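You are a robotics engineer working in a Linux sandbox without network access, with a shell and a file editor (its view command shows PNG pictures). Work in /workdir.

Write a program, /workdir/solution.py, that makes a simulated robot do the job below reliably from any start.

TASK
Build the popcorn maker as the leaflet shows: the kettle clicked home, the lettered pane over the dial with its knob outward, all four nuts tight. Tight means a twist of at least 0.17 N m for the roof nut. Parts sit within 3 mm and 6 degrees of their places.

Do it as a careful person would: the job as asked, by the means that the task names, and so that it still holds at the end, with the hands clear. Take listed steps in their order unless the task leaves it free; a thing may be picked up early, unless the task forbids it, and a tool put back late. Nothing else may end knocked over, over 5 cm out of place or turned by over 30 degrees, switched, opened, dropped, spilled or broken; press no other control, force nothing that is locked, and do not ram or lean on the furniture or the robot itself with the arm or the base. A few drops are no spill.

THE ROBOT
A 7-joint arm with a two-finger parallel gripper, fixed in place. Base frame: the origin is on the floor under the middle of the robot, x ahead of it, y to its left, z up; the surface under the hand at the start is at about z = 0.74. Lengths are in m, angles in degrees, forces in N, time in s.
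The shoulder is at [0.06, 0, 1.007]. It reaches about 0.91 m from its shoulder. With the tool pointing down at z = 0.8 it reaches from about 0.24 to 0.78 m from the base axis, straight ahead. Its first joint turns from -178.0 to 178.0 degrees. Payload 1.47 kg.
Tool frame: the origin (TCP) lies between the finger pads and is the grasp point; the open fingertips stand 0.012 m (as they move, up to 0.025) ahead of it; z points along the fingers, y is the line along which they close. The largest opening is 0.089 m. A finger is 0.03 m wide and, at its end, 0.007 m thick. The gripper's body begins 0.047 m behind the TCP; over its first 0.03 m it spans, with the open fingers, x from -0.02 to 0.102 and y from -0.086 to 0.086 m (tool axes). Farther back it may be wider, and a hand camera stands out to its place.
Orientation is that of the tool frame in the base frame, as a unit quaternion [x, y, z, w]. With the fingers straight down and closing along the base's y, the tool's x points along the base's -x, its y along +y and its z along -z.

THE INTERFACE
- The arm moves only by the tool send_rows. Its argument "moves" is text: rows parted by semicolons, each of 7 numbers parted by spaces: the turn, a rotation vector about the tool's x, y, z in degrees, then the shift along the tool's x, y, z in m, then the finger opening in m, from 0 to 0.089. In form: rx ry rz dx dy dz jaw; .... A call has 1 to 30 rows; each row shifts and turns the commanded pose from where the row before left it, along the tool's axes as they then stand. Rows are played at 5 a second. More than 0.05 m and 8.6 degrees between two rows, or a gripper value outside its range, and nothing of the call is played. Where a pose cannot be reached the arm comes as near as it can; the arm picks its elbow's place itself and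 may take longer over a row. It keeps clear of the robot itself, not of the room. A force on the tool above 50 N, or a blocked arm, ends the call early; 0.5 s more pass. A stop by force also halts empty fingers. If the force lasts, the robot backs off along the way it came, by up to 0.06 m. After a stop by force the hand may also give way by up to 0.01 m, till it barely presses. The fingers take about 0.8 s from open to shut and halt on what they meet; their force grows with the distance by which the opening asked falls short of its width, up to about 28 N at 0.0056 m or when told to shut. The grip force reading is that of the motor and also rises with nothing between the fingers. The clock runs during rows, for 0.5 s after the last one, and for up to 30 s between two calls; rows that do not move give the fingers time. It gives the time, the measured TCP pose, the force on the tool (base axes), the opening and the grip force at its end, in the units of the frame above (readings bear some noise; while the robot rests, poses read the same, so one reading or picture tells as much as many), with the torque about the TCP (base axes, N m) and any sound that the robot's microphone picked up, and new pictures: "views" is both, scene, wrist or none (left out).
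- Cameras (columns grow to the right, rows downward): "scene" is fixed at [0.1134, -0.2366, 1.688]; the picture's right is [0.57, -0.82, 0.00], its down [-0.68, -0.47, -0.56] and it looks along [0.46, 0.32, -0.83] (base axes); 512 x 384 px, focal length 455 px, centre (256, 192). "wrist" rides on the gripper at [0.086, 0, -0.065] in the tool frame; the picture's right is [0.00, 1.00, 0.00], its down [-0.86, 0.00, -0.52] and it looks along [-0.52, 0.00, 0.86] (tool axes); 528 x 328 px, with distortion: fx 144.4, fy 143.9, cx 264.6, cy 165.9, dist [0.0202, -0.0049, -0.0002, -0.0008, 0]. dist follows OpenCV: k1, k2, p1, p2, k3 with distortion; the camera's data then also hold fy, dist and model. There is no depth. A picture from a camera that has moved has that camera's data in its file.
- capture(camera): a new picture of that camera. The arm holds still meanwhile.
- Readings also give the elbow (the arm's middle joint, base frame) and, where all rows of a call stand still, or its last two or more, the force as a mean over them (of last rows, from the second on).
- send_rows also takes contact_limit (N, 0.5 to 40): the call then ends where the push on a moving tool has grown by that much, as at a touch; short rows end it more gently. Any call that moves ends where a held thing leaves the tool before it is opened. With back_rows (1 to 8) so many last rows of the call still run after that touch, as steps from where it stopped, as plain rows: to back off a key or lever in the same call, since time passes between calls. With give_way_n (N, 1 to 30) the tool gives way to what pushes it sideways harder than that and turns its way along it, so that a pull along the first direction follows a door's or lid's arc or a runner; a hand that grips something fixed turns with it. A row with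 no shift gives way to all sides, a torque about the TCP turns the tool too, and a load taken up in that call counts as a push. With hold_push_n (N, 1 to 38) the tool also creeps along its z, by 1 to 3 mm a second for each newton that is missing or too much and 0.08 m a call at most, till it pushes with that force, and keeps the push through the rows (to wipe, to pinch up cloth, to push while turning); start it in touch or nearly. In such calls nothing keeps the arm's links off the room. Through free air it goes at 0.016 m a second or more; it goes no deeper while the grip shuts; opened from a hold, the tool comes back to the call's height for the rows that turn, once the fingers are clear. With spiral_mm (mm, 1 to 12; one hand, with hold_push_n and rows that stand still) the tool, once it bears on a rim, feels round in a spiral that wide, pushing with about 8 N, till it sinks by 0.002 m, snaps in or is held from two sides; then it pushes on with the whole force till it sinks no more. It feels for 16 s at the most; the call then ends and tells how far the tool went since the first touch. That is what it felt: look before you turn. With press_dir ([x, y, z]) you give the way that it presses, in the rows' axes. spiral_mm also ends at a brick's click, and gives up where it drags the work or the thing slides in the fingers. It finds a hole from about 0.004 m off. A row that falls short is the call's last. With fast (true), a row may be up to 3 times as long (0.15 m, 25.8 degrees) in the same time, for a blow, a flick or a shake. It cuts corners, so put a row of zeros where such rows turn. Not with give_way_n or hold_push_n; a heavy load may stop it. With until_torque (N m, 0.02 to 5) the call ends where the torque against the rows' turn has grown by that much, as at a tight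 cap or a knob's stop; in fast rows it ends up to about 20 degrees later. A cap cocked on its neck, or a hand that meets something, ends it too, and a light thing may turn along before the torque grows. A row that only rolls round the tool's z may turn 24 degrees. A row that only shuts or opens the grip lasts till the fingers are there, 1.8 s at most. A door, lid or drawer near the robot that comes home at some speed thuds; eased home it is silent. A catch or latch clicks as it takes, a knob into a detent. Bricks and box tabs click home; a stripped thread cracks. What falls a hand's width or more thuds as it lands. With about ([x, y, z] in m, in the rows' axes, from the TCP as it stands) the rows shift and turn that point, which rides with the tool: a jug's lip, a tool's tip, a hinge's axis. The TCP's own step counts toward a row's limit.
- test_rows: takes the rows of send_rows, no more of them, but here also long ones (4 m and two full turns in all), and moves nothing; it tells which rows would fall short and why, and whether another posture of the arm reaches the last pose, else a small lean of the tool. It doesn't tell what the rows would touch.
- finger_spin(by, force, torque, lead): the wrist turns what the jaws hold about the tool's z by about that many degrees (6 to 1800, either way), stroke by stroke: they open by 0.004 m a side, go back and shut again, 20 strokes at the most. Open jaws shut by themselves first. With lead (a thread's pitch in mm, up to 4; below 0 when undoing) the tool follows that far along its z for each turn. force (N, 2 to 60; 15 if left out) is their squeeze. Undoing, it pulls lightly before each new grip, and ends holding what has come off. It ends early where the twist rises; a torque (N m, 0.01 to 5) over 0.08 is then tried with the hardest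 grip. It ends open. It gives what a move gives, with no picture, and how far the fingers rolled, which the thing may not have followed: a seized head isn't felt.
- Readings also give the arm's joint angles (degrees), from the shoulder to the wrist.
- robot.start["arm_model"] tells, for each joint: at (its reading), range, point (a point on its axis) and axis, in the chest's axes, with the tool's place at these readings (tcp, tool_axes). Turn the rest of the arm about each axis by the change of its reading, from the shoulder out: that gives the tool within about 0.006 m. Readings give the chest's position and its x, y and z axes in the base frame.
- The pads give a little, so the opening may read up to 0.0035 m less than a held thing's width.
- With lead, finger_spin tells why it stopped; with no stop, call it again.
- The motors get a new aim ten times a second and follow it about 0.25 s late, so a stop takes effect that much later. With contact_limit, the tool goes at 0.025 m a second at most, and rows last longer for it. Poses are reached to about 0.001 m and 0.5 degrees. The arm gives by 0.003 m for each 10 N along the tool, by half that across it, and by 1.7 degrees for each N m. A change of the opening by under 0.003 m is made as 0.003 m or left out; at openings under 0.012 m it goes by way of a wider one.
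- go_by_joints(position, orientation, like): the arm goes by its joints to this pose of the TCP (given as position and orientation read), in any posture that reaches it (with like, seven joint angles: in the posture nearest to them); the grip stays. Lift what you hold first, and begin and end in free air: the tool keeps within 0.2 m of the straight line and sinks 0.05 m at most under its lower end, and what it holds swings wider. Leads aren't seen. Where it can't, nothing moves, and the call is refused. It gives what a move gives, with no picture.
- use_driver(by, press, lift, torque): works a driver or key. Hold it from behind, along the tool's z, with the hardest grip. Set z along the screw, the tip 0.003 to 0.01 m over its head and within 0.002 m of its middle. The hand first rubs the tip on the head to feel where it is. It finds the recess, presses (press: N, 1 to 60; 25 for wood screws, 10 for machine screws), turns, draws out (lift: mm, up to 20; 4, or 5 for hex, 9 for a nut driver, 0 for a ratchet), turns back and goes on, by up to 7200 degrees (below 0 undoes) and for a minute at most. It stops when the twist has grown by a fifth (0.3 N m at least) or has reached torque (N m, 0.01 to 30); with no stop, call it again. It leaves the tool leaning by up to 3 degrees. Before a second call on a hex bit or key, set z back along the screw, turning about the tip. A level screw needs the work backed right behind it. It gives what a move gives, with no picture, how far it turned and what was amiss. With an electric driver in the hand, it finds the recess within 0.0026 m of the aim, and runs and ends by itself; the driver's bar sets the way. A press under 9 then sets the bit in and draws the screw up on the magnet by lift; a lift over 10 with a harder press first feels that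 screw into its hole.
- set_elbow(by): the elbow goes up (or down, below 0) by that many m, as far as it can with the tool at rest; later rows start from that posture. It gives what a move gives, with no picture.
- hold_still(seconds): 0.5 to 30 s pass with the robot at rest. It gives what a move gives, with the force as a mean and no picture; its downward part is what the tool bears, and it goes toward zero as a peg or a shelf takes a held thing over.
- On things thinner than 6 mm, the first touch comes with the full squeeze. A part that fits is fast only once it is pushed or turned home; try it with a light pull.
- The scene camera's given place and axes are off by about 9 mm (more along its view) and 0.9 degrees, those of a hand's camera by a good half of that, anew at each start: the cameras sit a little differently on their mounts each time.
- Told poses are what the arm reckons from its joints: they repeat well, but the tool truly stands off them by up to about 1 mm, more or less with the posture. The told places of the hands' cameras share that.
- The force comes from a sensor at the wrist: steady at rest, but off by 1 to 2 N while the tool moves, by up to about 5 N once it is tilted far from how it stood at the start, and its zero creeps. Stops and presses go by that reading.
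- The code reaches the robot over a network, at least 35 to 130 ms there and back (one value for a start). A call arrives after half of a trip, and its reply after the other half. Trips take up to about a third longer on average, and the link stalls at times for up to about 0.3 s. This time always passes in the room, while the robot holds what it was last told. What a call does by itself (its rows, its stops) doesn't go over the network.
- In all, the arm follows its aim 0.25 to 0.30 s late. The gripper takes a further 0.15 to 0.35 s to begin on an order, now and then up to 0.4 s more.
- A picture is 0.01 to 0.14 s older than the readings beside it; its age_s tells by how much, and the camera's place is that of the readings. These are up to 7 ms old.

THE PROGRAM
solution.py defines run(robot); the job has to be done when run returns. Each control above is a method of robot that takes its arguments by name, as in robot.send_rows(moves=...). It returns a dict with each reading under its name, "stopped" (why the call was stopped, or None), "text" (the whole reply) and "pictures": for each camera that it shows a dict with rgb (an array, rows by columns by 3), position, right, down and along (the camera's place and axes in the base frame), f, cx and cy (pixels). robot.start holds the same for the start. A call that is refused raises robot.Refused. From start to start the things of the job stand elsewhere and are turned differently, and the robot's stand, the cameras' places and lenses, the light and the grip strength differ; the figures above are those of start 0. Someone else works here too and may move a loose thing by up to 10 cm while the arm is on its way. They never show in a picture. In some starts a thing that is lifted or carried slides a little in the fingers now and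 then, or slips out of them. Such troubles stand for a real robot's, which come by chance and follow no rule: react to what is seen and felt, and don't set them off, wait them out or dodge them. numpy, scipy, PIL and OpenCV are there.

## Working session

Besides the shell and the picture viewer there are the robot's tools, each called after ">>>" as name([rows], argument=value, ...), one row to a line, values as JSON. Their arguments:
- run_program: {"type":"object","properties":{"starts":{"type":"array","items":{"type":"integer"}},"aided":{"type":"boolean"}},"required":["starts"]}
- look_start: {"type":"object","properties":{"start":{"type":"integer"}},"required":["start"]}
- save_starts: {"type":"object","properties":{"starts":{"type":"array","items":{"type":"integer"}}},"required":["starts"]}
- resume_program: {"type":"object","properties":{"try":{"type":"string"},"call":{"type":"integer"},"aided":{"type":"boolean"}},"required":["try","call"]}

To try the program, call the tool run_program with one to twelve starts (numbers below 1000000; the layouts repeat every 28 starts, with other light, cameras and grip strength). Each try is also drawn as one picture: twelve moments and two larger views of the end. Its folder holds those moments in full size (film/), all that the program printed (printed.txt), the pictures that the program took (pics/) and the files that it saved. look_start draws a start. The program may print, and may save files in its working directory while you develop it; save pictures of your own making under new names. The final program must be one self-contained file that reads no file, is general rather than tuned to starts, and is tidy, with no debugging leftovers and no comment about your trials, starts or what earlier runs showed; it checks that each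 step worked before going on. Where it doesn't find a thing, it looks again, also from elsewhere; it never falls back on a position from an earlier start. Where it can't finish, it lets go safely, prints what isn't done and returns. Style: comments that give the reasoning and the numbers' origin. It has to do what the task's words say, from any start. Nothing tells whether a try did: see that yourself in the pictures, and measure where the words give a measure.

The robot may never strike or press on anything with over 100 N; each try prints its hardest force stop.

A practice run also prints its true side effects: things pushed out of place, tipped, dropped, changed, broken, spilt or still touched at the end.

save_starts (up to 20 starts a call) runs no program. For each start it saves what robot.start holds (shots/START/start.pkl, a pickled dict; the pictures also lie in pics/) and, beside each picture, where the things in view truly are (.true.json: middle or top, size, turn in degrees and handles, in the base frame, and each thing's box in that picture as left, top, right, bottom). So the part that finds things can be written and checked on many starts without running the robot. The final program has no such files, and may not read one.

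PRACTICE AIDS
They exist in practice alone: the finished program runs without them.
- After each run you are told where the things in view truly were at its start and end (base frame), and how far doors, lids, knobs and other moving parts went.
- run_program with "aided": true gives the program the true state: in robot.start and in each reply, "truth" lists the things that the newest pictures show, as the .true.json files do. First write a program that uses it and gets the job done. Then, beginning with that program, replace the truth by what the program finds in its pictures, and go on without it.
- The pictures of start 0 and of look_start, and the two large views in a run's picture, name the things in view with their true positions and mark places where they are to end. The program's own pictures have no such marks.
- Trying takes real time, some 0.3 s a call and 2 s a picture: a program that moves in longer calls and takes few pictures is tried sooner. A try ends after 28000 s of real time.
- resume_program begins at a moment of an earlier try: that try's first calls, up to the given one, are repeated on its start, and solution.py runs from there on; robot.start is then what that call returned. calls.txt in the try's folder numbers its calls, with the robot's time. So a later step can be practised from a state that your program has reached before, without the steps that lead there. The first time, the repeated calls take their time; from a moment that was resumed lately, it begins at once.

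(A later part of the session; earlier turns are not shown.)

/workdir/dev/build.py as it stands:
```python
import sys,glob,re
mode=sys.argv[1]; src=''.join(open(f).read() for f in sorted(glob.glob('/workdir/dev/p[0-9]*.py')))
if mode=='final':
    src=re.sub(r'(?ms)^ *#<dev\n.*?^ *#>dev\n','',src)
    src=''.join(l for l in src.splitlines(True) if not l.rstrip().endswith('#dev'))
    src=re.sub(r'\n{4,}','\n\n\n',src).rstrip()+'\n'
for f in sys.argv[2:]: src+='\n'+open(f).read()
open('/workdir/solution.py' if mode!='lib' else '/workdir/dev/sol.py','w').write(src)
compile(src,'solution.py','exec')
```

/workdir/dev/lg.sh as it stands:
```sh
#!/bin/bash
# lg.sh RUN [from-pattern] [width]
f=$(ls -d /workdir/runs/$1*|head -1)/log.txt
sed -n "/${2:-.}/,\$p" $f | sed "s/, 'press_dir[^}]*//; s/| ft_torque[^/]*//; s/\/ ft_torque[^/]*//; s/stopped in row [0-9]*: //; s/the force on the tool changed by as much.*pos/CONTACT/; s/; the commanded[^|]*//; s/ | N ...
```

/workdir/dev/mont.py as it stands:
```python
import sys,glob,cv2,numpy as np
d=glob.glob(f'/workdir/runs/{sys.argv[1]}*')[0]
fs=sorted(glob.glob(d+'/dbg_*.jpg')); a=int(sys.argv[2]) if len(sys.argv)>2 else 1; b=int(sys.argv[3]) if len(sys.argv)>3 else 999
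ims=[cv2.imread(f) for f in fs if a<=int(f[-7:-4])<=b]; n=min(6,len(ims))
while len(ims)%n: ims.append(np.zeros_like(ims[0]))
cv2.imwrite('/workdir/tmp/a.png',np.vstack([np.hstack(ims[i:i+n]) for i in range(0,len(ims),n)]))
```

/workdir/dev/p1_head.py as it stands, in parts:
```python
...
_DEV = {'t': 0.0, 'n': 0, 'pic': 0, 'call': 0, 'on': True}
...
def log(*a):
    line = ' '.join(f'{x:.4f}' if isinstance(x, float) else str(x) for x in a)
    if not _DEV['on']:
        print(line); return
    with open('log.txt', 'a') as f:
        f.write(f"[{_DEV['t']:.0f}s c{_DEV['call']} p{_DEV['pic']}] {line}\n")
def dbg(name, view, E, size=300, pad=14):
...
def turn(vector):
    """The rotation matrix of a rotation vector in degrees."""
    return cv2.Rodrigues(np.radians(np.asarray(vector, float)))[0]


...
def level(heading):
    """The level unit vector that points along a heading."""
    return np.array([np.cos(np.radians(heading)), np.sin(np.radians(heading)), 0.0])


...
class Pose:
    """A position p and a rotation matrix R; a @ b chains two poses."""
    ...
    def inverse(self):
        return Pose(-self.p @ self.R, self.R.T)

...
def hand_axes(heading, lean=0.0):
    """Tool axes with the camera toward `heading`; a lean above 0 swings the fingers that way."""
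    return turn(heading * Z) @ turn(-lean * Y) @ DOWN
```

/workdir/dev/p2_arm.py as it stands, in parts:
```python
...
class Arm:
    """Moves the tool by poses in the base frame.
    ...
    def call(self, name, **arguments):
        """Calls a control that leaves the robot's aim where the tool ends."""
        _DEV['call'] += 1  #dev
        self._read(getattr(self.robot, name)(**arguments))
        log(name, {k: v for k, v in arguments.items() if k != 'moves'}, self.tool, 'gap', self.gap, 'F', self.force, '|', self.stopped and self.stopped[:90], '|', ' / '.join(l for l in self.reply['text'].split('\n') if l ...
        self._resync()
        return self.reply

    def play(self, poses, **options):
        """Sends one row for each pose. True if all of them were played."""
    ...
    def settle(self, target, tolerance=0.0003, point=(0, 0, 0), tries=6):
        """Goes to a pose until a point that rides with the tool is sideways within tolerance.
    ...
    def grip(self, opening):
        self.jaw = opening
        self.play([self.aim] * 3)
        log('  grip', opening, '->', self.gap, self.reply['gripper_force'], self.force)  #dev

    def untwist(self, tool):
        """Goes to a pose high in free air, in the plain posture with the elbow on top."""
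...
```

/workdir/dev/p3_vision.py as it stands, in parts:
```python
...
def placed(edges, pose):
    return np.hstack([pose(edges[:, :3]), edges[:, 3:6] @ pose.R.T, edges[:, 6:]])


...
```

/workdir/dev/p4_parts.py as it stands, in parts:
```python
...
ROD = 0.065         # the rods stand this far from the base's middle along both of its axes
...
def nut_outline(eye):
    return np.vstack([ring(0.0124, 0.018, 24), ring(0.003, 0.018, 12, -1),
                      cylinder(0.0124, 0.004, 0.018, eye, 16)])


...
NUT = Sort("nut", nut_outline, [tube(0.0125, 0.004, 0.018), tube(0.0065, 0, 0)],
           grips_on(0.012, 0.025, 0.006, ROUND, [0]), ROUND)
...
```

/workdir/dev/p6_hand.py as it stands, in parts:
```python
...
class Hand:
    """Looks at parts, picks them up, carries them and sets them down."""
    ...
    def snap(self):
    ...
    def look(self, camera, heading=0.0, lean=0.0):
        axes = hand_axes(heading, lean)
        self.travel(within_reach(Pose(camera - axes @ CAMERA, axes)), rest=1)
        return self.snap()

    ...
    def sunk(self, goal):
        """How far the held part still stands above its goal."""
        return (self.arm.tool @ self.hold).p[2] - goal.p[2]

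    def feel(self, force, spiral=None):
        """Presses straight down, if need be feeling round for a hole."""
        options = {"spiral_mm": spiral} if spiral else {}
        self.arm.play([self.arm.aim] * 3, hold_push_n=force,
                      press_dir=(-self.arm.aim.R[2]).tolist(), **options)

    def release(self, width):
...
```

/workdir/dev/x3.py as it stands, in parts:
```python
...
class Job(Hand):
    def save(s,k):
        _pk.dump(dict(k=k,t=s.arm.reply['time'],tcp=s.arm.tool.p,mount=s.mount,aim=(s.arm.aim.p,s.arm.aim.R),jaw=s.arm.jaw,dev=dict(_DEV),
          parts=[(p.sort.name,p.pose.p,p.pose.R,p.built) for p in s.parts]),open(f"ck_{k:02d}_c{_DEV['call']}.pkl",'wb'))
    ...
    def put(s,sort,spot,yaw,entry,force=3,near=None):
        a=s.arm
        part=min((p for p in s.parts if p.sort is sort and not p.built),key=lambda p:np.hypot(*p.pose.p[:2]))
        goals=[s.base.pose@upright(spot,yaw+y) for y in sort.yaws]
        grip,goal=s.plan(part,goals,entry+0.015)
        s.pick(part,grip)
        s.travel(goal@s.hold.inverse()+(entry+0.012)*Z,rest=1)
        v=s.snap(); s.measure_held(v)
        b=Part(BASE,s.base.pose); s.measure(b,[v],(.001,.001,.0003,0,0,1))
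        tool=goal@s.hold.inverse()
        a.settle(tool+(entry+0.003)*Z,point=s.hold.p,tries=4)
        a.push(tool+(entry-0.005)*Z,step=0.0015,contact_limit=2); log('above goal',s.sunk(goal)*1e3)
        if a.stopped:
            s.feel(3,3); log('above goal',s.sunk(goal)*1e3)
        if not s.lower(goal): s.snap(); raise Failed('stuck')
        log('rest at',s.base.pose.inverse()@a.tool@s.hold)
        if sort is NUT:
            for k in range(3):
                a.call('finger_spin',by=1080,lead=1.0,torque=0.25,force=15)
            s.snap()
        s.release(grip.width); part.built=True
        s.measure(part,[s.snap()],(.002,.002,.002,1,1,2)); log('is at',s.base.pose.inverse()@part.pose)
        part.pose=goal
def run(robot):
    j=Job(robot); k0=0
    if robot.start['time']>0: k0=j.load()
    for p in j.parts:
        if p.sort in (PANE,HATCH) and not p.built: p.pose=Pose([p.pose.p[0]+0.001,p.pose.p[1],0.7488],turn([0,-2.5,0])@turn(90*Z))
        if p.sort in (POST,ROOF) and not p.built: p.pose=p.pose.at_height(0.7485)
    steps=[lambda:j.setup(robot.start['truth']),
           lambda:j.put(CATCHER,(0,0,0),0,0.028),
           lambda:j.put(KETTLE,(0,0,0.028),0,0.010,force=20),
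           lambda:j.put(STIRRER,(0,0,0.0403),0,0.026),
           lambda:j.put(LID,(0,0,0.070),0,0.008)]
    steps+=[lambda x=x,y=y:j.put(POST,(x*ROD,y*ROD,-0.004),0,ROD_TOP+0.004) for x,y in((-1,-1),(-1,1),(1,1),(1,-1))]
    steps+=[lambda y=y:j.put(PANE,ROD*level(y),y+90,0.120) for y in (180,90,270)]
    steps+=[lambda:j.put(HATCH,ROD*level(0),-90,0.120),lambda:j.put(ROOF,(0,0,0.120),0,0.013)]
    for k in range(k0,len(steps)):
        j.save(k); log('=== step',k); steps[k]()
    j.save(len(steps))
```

View /workdir/tmp/a.png

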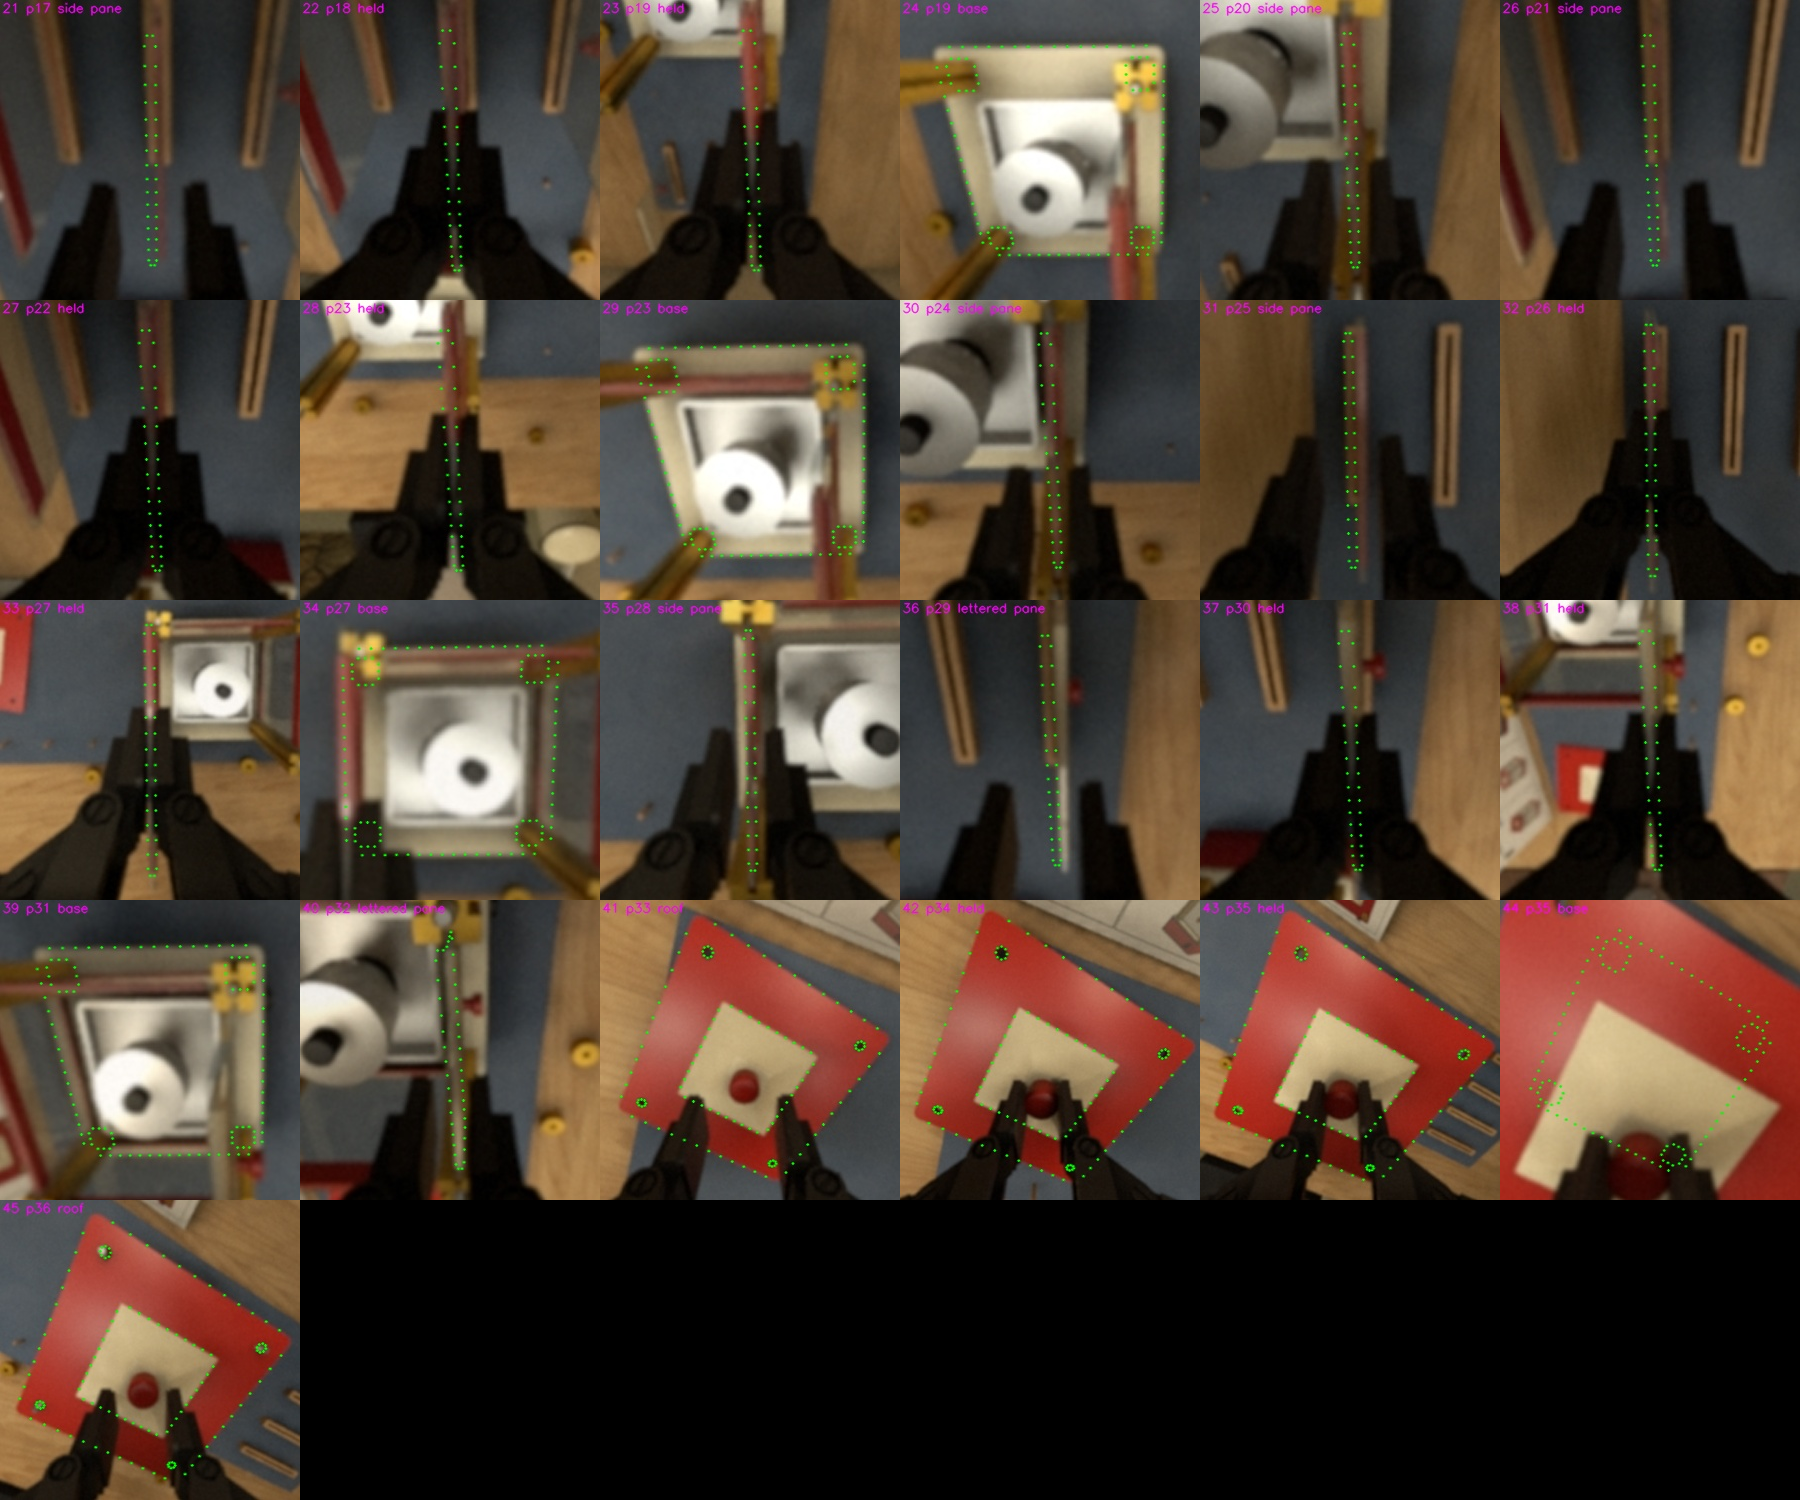

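```bash
cd /workdir
python3 - <<'EOF'
s=open('dev/x3.py').read()
a=s.index("        if a.stopped:\n            s.feel(3,3)"); b=s.index("        s.release(grip.width); part.built=True")
s=s[:a]+'''        if a.stopped and _DEV.get('k',0)!=15:
            s.feel(3,3); log('above goal',s.sunk(goal)*1e3)
        log('rest at',s.base.pose.inverse()@a.tool@s.hold); s.snap()
        if sort is NUT:
            for k in range(3):
                r=a.call('finger_spin',by=1440,lead=1.0,torque=0.25,force=15); log(r['text'][-400:]); log('above goal',s.sunk(goal)*1e3)
                v=s.snap(); dbg('spin',v,placed(nut_outline(goal.inverse()(v.camera.p)),goal))
                if a.stopped: break
'''+s[b:]
s=s.replace("    for k in range(k0,len(steps)):\n        j.save(k);","""    steps+=[lambda x=x,y=y:j.put(NUT,(x*ROD,y*ROD,0.1255),0,0.0075) for x,y in((-1,-1),(1,1))]
    for k in range(k0,len(steps)):
        _DEV['k']=k; j.save(k);""")
open('dev/x3.py','w').write(s)
EOF
python3 dev/build.py dev dev/x3.py
```

```text
(no output)
```

>>> resume_program(try="014_start8", call=286)

```text
start 8: the program ran to its end; ended at 803 s after 51 calls; force stops 0; side effects: none; picture: runs/015_start8/film.png
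truly, at the start (base frame, m): popcorn maker base middle [0.664, 0.04, 0.839], turned -90.0 degrees; popcorn catcher middle [0.678, 0.21, 0.76], turned -90.0 degrees; kernel stirrer middle [0.496, -0.15, 0.764], turned -123.0 degrees; kettle lid middle [0.618, -0.125, 0.759], turned -90.0 degrees; corner post middle [0.523, 0.425, 0.81], turned -90.0 degrees; corner post middle [0.523, 0.355, 0.81], turned -90.0 degrees; corner post middle [0.523, 0.285, 0.81], turned -90.0 degrees; corner post middle [0.523, 0.215, 0.81], turned -90.0 degrees; side pane middle [0.726, -0.28, 0.807], turned -90.0 degrees; side pane middle [0.661, -0.28, 0.807], turned -90.0 degrees; side pane middle [0.596, -0.28, 0.807], turned -90.0 degrees; hatch pane middle [0.525, -0.28, 0.807], turned -90.0 degrees; popcorn maker roof middle [0.666, 0.392, 0.767], turned 170.0 degrees; popping kettle middle [0.737, -0.136, 0.772], turned 151.0 degrees; roof nut middle [0.484, -0.028, 0.757], turned -44.0 degrees; roof nut middle [0.444, 0.128, 0.749], turned -139.0 degrees
truly, at the end (base frame, m): popcorn maker base middle [0.619, 0.039, 0.839], turned -90.0 degrees; popcorn catcher middle [0.623, 0.04, 0.81], turned -90.0 degrees; corner post middle [0.558, 0.104, 0.856], turned -87.0 degrees; corner post middle [0.558, -0.026, 0.856], turned -90.0 degrees; corner post middle [0.687, 0.104, 0.856], turned -93.0 degrees; side pane middle [0.622, 0.105, 0.857], turned 0.0 degrees; side pane middle [0.623, -0.026, 0.857], turned 0.0 degrees; side pane middle [0.687, 0.039, 0.857], turned 90.0 degrees; hatch pane middle [0.552, 0.039, 0.857], turned -90.0 degrees; popcorn maker roof middle [0.623, 0.039, 0.937], turned 180.0 degrees; popping kettle middle [0.623, 0.039, 0.85], turned -180.0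 degrees; roof nut middle [0.558, -0.026, 0.932], turned 81.0 degrees; roof nut middle [0.687, 0.104, 0.932], turned -162.0 degrees; roof nut middle [0.384, -0.125, 0.749], turned -15.0 degrees; roof nut middle [0.464, 0.221, 0.749], turned 90.0 degrees; popcorn maker board middle [0.623, 0.04, 0.756], turned -90.0 degrees
```

```bash
cd /workdir && dev/lg.sh 015 . 420 | grep -v "grip 0\.\|settle\|measure base\|^joint\|^chest\|^elbow\|^ft_\|^finger_gap\|^gripper_f\|^orient\|^posit" | cut -d']' -f2- | sed 's/the force on the tool changed by as much as was asked/CONTACT/'; python3 dev/mont.py 015 1 18
```

```text
 === step 14
 plan nut <0.4440 0.1280 0.7400 yaw -139.0 tilt 0.0> 1.3400 (<0.4440 0.1280 0.7709 yaw 11.0 tilt 180.0>, <0.6871 0.1037 0.9552 yaw 15.0 tilt 180.0>)
   measure nut <0.4446 0.1272 0.7399 yaw -139.0 tilt 0.0> q 0.6900 d [ 0.6 -0.8 -0.1]
   grip 0 -> 0.0247 28.5000 [ 0.  -0.5  0.1]
   held nut <0.4436 0.1263 0.7590 yaw -139.0 tilt 1.9> q 0.8700 d [-1.2  0.2  0.9] [-0.   2.1  0. ]
   held nut <0.6859 0.1027 0.9430 yaw -135.1 tilt 1.0> q 0.7900 d [-1.4  0.2  1. ] [-0.   1.3  0. ]
   rows 6 {'contact_limit': 2} off [0.8 0.3 2.2] <0.6881 0.1040 0.9594 yaw 15.1 tilt 179.8> gap 0.0247 F [ 0.9 -0.2 -0.4] | CONTACT 
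 above goal 4.6932
   rows 3 {'hold_push_n': 3} off [-0.2  0.   0. ] <0.6879 0.1040 0.9594 yaw 14.9 tilt 179.4> gap 0.0247 F [1.4 0.3 0.7] | it sank and bears again, or is held from two sides| mean force: [0.42, 0.06, 2.7] / the tool went since the first touch: [-0.0001, 0.0, 0.0]
 above goal 4.6927
 rest at <-0.0659 -0.0653 0.1302 yaw 44.8 tilt 0.6>
 finger_spin {'by': 1440, 'lead': 1.0, 'torque': 0.25, 'force': 15} <0.6876 0.1042 0.9582 yaw -156.0 tilt 179.2> gap 0.0379 F [ 0.  -0.7  0. ] | mean force: [0.05, -0.6, 0.0] / fingers rolled: 1070.0 / strokes: 7
 .9582]

fingers rolled: 1070.0
strokes: 7
 above goal 3.4979
 finger_spin {'by': 1440, 'lead': 1.0, 'torque': 0.25, 'force': 15} <0.6880 0.1041 0.9556 yaw -156.5 tilt 179.5> gap 0.0379 F [ 0.1 -0.7  0. ] | mean force: [-0.07, -0.57, -0.02] / fingers rolled: 900.0 / strokes: 6
 rientation: [-0.204, 0.979, -0.002, -0.004]

fingers rolled: 900.0
strokes: 6
 above goal 0.8927
 finger_spin {'by': 1440, 'lead': 1.0, 'torque': 0.25, 'force': 15} <0.6875 0.1041 0.9549 yaw 32.5 tilt 179.7> gap 0.0377 F [ 0.2 -0.6 -0.3] | the twist at the wrist rose to the torque asked for | mean force: [0.21, -0.55, -0.15] / fingers rolled: 206.0 / strokes: 4
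 , -0.6, -0.3]

fingers rolled: 206.0
strokes: 4
stopped: the twist at the wrist rose to the torque asked for
 above goal 0.1931
   measure nut <0.6887 0.1039 0.9245 yaw -117.6 tilt 0.2> q 0.7900 d [ 1.3 -0.   0. ]
 is at <-0.0666 -0.0652 0.1257 yaw 62.3 tilt 0.2>
 === step 15
 plan nut <0.4840 -0.0280 0.7480 yaw -44.0 tilt 0.0> 7.4500 (<0.4840 -0.0280 0.7789 yaw -149.0 tilt 180.0>, <0.5572 -0.0264 0.9552 yaw 0.0 tilt 180.0>)
   measure nut <0.4845 -0.0285 0.7480 yaw -44.0 tilt 0.0> q 0.6200 d [ 0.5 -0.5 -0. ]
   grip 0 -> 0.0240 28.5000 [ 0.2 -0.8 -0.3]
   held nut <0.4847 -0.0282 0.7673 yaw -44.0 tilt 0.5> q 0.8600 d [-0.6  0.1  0.4] [ 0.   0.4 -0. ]
   held nut <0.5555 -0.0276 0.9421 yaw 104.9 tilt 1.3> q 0.8600 d [-1.3  0.2  1.3] [-0.   1.3  0. ]
   rows 6 {'contact_limit': 2} off [0.2 0.1 2.2] <0.5574 -0.0263 0.9604 yaw 0.1 tilt 179.7> gap 0.0240 F [ 0.2 -0.8  0.2] | CONTACT 
 above goal 4.7336
 rest at <0.0646 0.0648 0.1302 yaw -75.1 tilt 0.2>
 finger_spin {'by': 1440, 'lead': 1.0, 'torque': 0.25, 'force': 15} <0.5585 -0.0256 0.9568 yaw -160.0 tilt 179.4> gap 0.0372 F [-0.2 -0.9 -0.3] | mean force: [-0.18, -0.87, -0.31] / fingers rolled: 1060.0 / strokes: 7
 ]

fingers rolled: 1060.0
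strokes: 7
 above goal 1.1345
 finger_spin {'by': 1440, 'lead': 1.0, 'torque': 0.25, 'force': 15} <0.5569 -0.0263 0.9552 yaw -160.7 tilt 179.3> gap 0.0372 F [ 0.2 -0.8 -0.4] | mean force: [0.15, -0.68, -0.44] / fingers rolled: 900.0 / strokes: 6
 552]

fingers rolled: 900.0
strokes: 6
 above goal -0.4646
 finger_spin {'by': 1440, 'lead': 1.0, 'torque': 0.25, 'force': 15} <0.5577 -0.0260 0.9543 yaw 34.8 tilt 179.5> gap 0.0377 F [ 0.4 -0.4 -0.4] | the twist at the wrist rose to the torque asked for | mean force: [0.49, -0.33, -0.29] / fingers rolled: 206.0 / strokes: 4
 , -0.4, -0.4]

fingers rolled: 206.0
strokes: 4
stopped: the twist at the wrist rose to the torque asked for
 above goal -1.3657
   measure nut <0.5572 -0.0269 0.9223 yaw 139.6 tilt 0.8> q 0.6700 d [-0.4 -0.7 -0.7]
 is at <0.0650 0.0655 0.1234 yaw -40.5 tilt 0.8>
```

View /workdir/tmp/a.png

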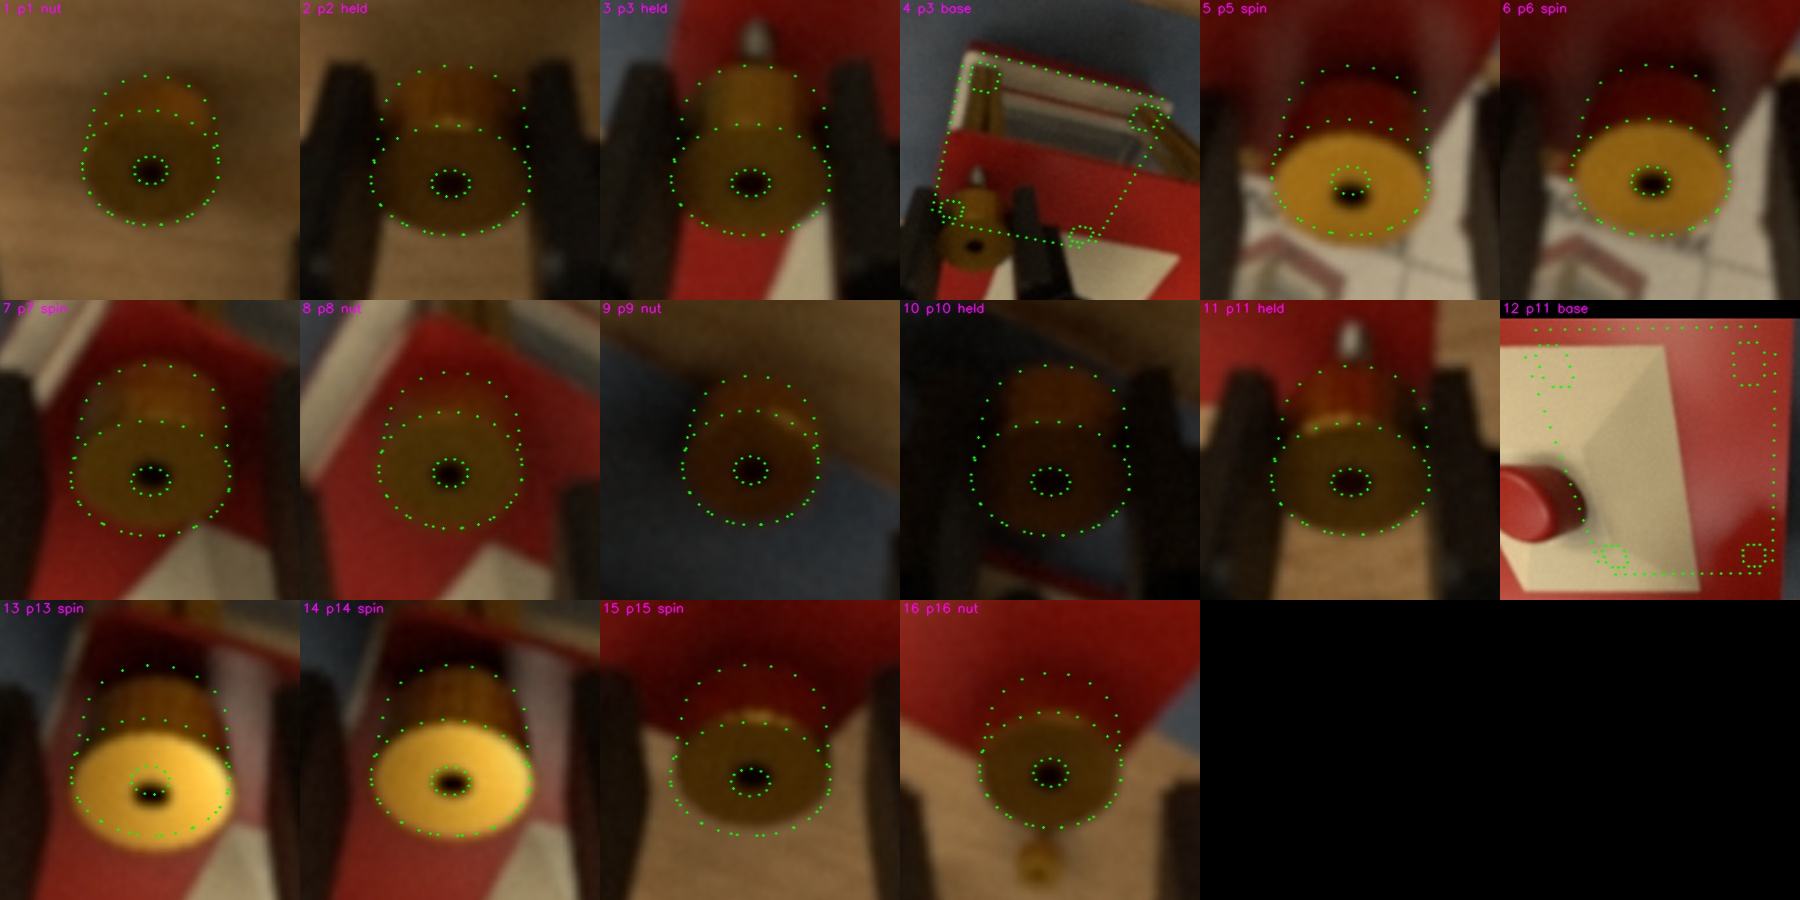

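```bash
cd /workdir
cat > dev/x2.py <<'EOF'
def run(robot):
    a=Arm(robot); a.jaw=0.036
    t=Pose([0.5575,-0.0262,0.9545],a.aim.R)
    a.settle(t+0.01*Z); a.settle(t); a.call('hold_still',seconds=0.5); a.grip(0); a.call('hold_still',seconds=0.5)
    for d in [1]*8+[4]*5+[-1]*6+[-3]*6:
        a.play([a.aim@Pose((0,0,0),turn(d*Z))]*2); log(d,round(a.tool.yaw,1),a.reply['ft_torque'],a.force)
    a.grip(0.036)
EOF
python3 dev/build.py dev dev/x2.py; tail -1 runs/015_start8/calls.txt
```

```text
337 803.5 s capture
```

>>> resume_program(try="015_start8", call=337)

```text
start 8: the program ran to its end; ended at 841 s after 38 calls; force stops 0; side effects: none; picture: runs/016_start8/film.png
truly, at the start (base frame, m): popcorn maker base middle [0.664, 0.04, 0.839], turned -90.0 degrees; popcorn catcher middle [0.678, 0.21, 0.76], turned -90.0 degrees; kernel stirrer middle [0.496, -0.15, 0.764], turned -123.0 degrees; kettle lid middle [0.618, -0.125, 0.759], turned -90.0 degrees; corner post middle [0.523, 0.425, 0.81], turned -90.0 degrees; corner post middle [0.523, 0.355, 0.81], turned -90.0 degrees; corner post middle [0.523, 0.285, 0.81], turned -90.0 degrees; corner post middle [0.523, 0.215, 0.81], turned -90.0 degrees; side pane middle [0.726, -0.28, 0.807], turned -90.0 degrees; side pane middle [0.661, -0.28, 0.807], turned -90.0 degrees; side pane middle [0.596, -0.28, 0.807], turned -90.0 degrees; hatch pane middle [0.525, -0.28, 0.807], turned -90.0 degrees; popcorn maker roof middle [0.666, 0.392, 0.767], turned 170.0 degrees; popping kettle middle [0.737, -0.136, 0.772], turned 151.0 degrees; roof nut middle [0.484, -0.028, 0.757], turned -44.0 degrees; roof nut middle [0.444, 0.128, 0.749], turned -139.0 degrees
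truly, at the end (base frame, m): popcorn maker base middle [0.619, 0.039, 0.839], turned -90.0 degrees; popcorn catcher middle [0.623, 0.04, 0.81], turned -90.0 degrees; corner post middle [0.558, 0.104, 0.856], turned -87.0 degrees; corner post middle [0.557, -0.026, 0.856], turned -90.0 degrees; corner post middle [0.687, 0.104, 0.856], turned -93.0 degrees; side pane middle [0.622, 0.105, 0.857], turned 0.0 degrees; side pane middle [0.623, -0.026, 0.857], turned 0.0 degrees; side pane middle [0.687, 0.039, 0.857], turned 90.0 degrees; hatch pane middle [0.552, 0.039, 0.857], turned -90.0 degrees; popcorn maker roof middle [0.623, 0.039, 0.937], turned 180.0 degrees; popping kettle middle [0.623, 0.039, 0.85], turned -180.0 degrees; roof nut middle [0.558, -0.026, 0.932], turned 101.0 degrees; roof nut middle [0.687, 0.104, 0.932], turned -162.0 degrees; roof nut middle [0.384, -0.125, 0.749], turned -15.0 degrees; roof nut middle [0.464, 0.221, 0.749], turned 90.0 degrees; popcorn maker board middle [0.623, 0.04, 0.756], turned -90.0 degrees
```

```bash
cd /workdir && cut -d']' -f2- runs/016_start8/log.txt | cut -c1-200
```

```text
   settle 4 [0.  0.4 0. ]
   settle 3 [0.1 0.2 0. ]
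 hold_still {'seconds': 0.5} <0.5576 -0.0259 0.9548 yaw 34.8 tilt 179.5> gap 0.0365 F [-0.1 -0.6 -0.4] | None | mean force: [-0.05, -0.61, -0.33] / ft_torque: [0.09, 0.01, 0.0]
   grip 0 -> 0.0245 27.9000 [ 0.6 -2.2 -0.4]
 hold_still {'seconds': 0.5} <0.5578 -0.0262 0.9549 yaw 34.8 tilt 179.5> gap 0.0245 F [ 0.4 -1.7 -0.2] | None | mean force: [0.62, -1.74, -0.24] / ft_torque: [0.14, -0.08, 0.01]
 1 34.3000 [0.02, 0.02, 0.2] [ 0.4 -1.2 -0.4]
 1 33.4000 [0.05, 0.07, 0.16] [ 0.4 -1.2 -0.3]
 1 32.2000 [0.14, -0.02, 0.29] [ 0.1 -0.4 -0.5]
 1 31.4000 [0.1, -0.02, 0.29] [-0.3 -0.5 -0.3]
 1 30.3000 [-0.02, 0.04, 0.25] [ 0.2 -0.8 -0.4]
 1 29.2000 [0.12, 0.01, 0.22] [ 0.1 -0.5 -0.4]
 1 28.5000 [0.2, 0.01, 0.24] [ 2.4  0.4 -0.3]
 1 27.2000 [0.2, 0.01, 0.14] [-0.4 -0.6 -0.3]
 4 23.3000 [0.08, 0.04, 0.15] [ 0.2 -1.  -0.4]
 4 19.1000 [0.13, 0.04, 0.13] [ 0.1 -0.6 -0.1]
 4 15.1000 [0.09, 0.02, 0.06] [-0.2 -0.9 -0.1]
 4 11.1000 [0.11, 0.05, 0.02] [-0.2 -0.9  0.1]
 4 6.7000 [0.11, 0.03, 0.03] [ 0.  -0.3 -0.5]
 -1 7.5000 [0.13, 0.02, -0.29] [ 0.2  0.  -0.4]
 -1 8.3000 [0.18, 0.05, -0.28] [-0.1 -0.4 -0.3]
 -1 9.5000 [0.13, -0.03, -0.28] [-0.5 -0.5 -0.4]
 -1 10.4000 [-0.03, -0.02, -0.17] [-0.3 -0.4  0. ]
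 -1 11.4000 [0.05, -0.05, -0.19] [-0.7  0.2 -0.2]
 -1 12.4000 [0.17, 0.03, -0.27] [-0.3 -0.6 -0.1]
 -3 15.4000 [-0.03, 0.02, -0.18] [ 0.6 -0.6 -0.4]
 -3 18.5000 [0.14, 0.03, -0.17] [-0.4 -0.2  0.1]
 -3 21.5000 [0.01, 0.03, -0.13] [ 1.1 -0.5 -0.1]
 -3 24.6000 [0.07, -0.03, -0.07] [-0.4 -0.1 -0.1]
 -3 27.5000 [0.16, 0.1, -0.17] [-0.1 -0.7 -0.1]
 -3 30.5000 [-0.03, -0.08, -0.06] [ 0.2 -0.4 -0.3]
   grip 0.0360 -> 0.0355 0.0000 [ 0.  -0.5 -0.5]
```

```bash
cd /workdir
cat > dev/x4.py <<'EOF'
def run(robot):
    h=Hand(robot); a=h.arm; T={}
    def note(t):
        for x in t or []:
            if not any(x['name']==y['name'] and np.linalg.norm(np.subtract(x['centre'],y['centre']))<0.012 for y in T.values()): T[len(T)]=dict(x,at=_DEV['pic'])
    note(robot.start['truth'])
    cap=robot.capture
    def capture(**k):
        r=cap(**k); note(r.get('truth')); return r
    robot.capture=capture
    a.untwist(Pose([0.42,0.2,1.04],hand_axes(0,20)))
    for x,y in [(.42,.46),(.42,.22),(.42,-.04),(.42,-.30),(.64,-.30),(.64,-.04),(.64,.22),(.64,.46)]:
        h.look(np.array([x,y,1.09]),0,31); log(a.tool,a.reply['joint angles'])
    t=[t for t in T.values() if 'base' in t['name']][0]; b=np.array([*t['centre'][:2],.798])
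    for hd,lean,out,z in [(100,0,.11,.24),(50,28,0,.24),(0,0,.11,.24),(-50,28,0,.24),(-100,0,.11,.24)]:
        h.look(b+out*level(hd)+z*Z,hd,lean); log(a.tool,a.reply['joint angles'])
    _json.dump(list(T.values()),open('truth.json','w'))
EOF
python3 dev/build.py dev dev/x4.py
```

```text
(no output)
```

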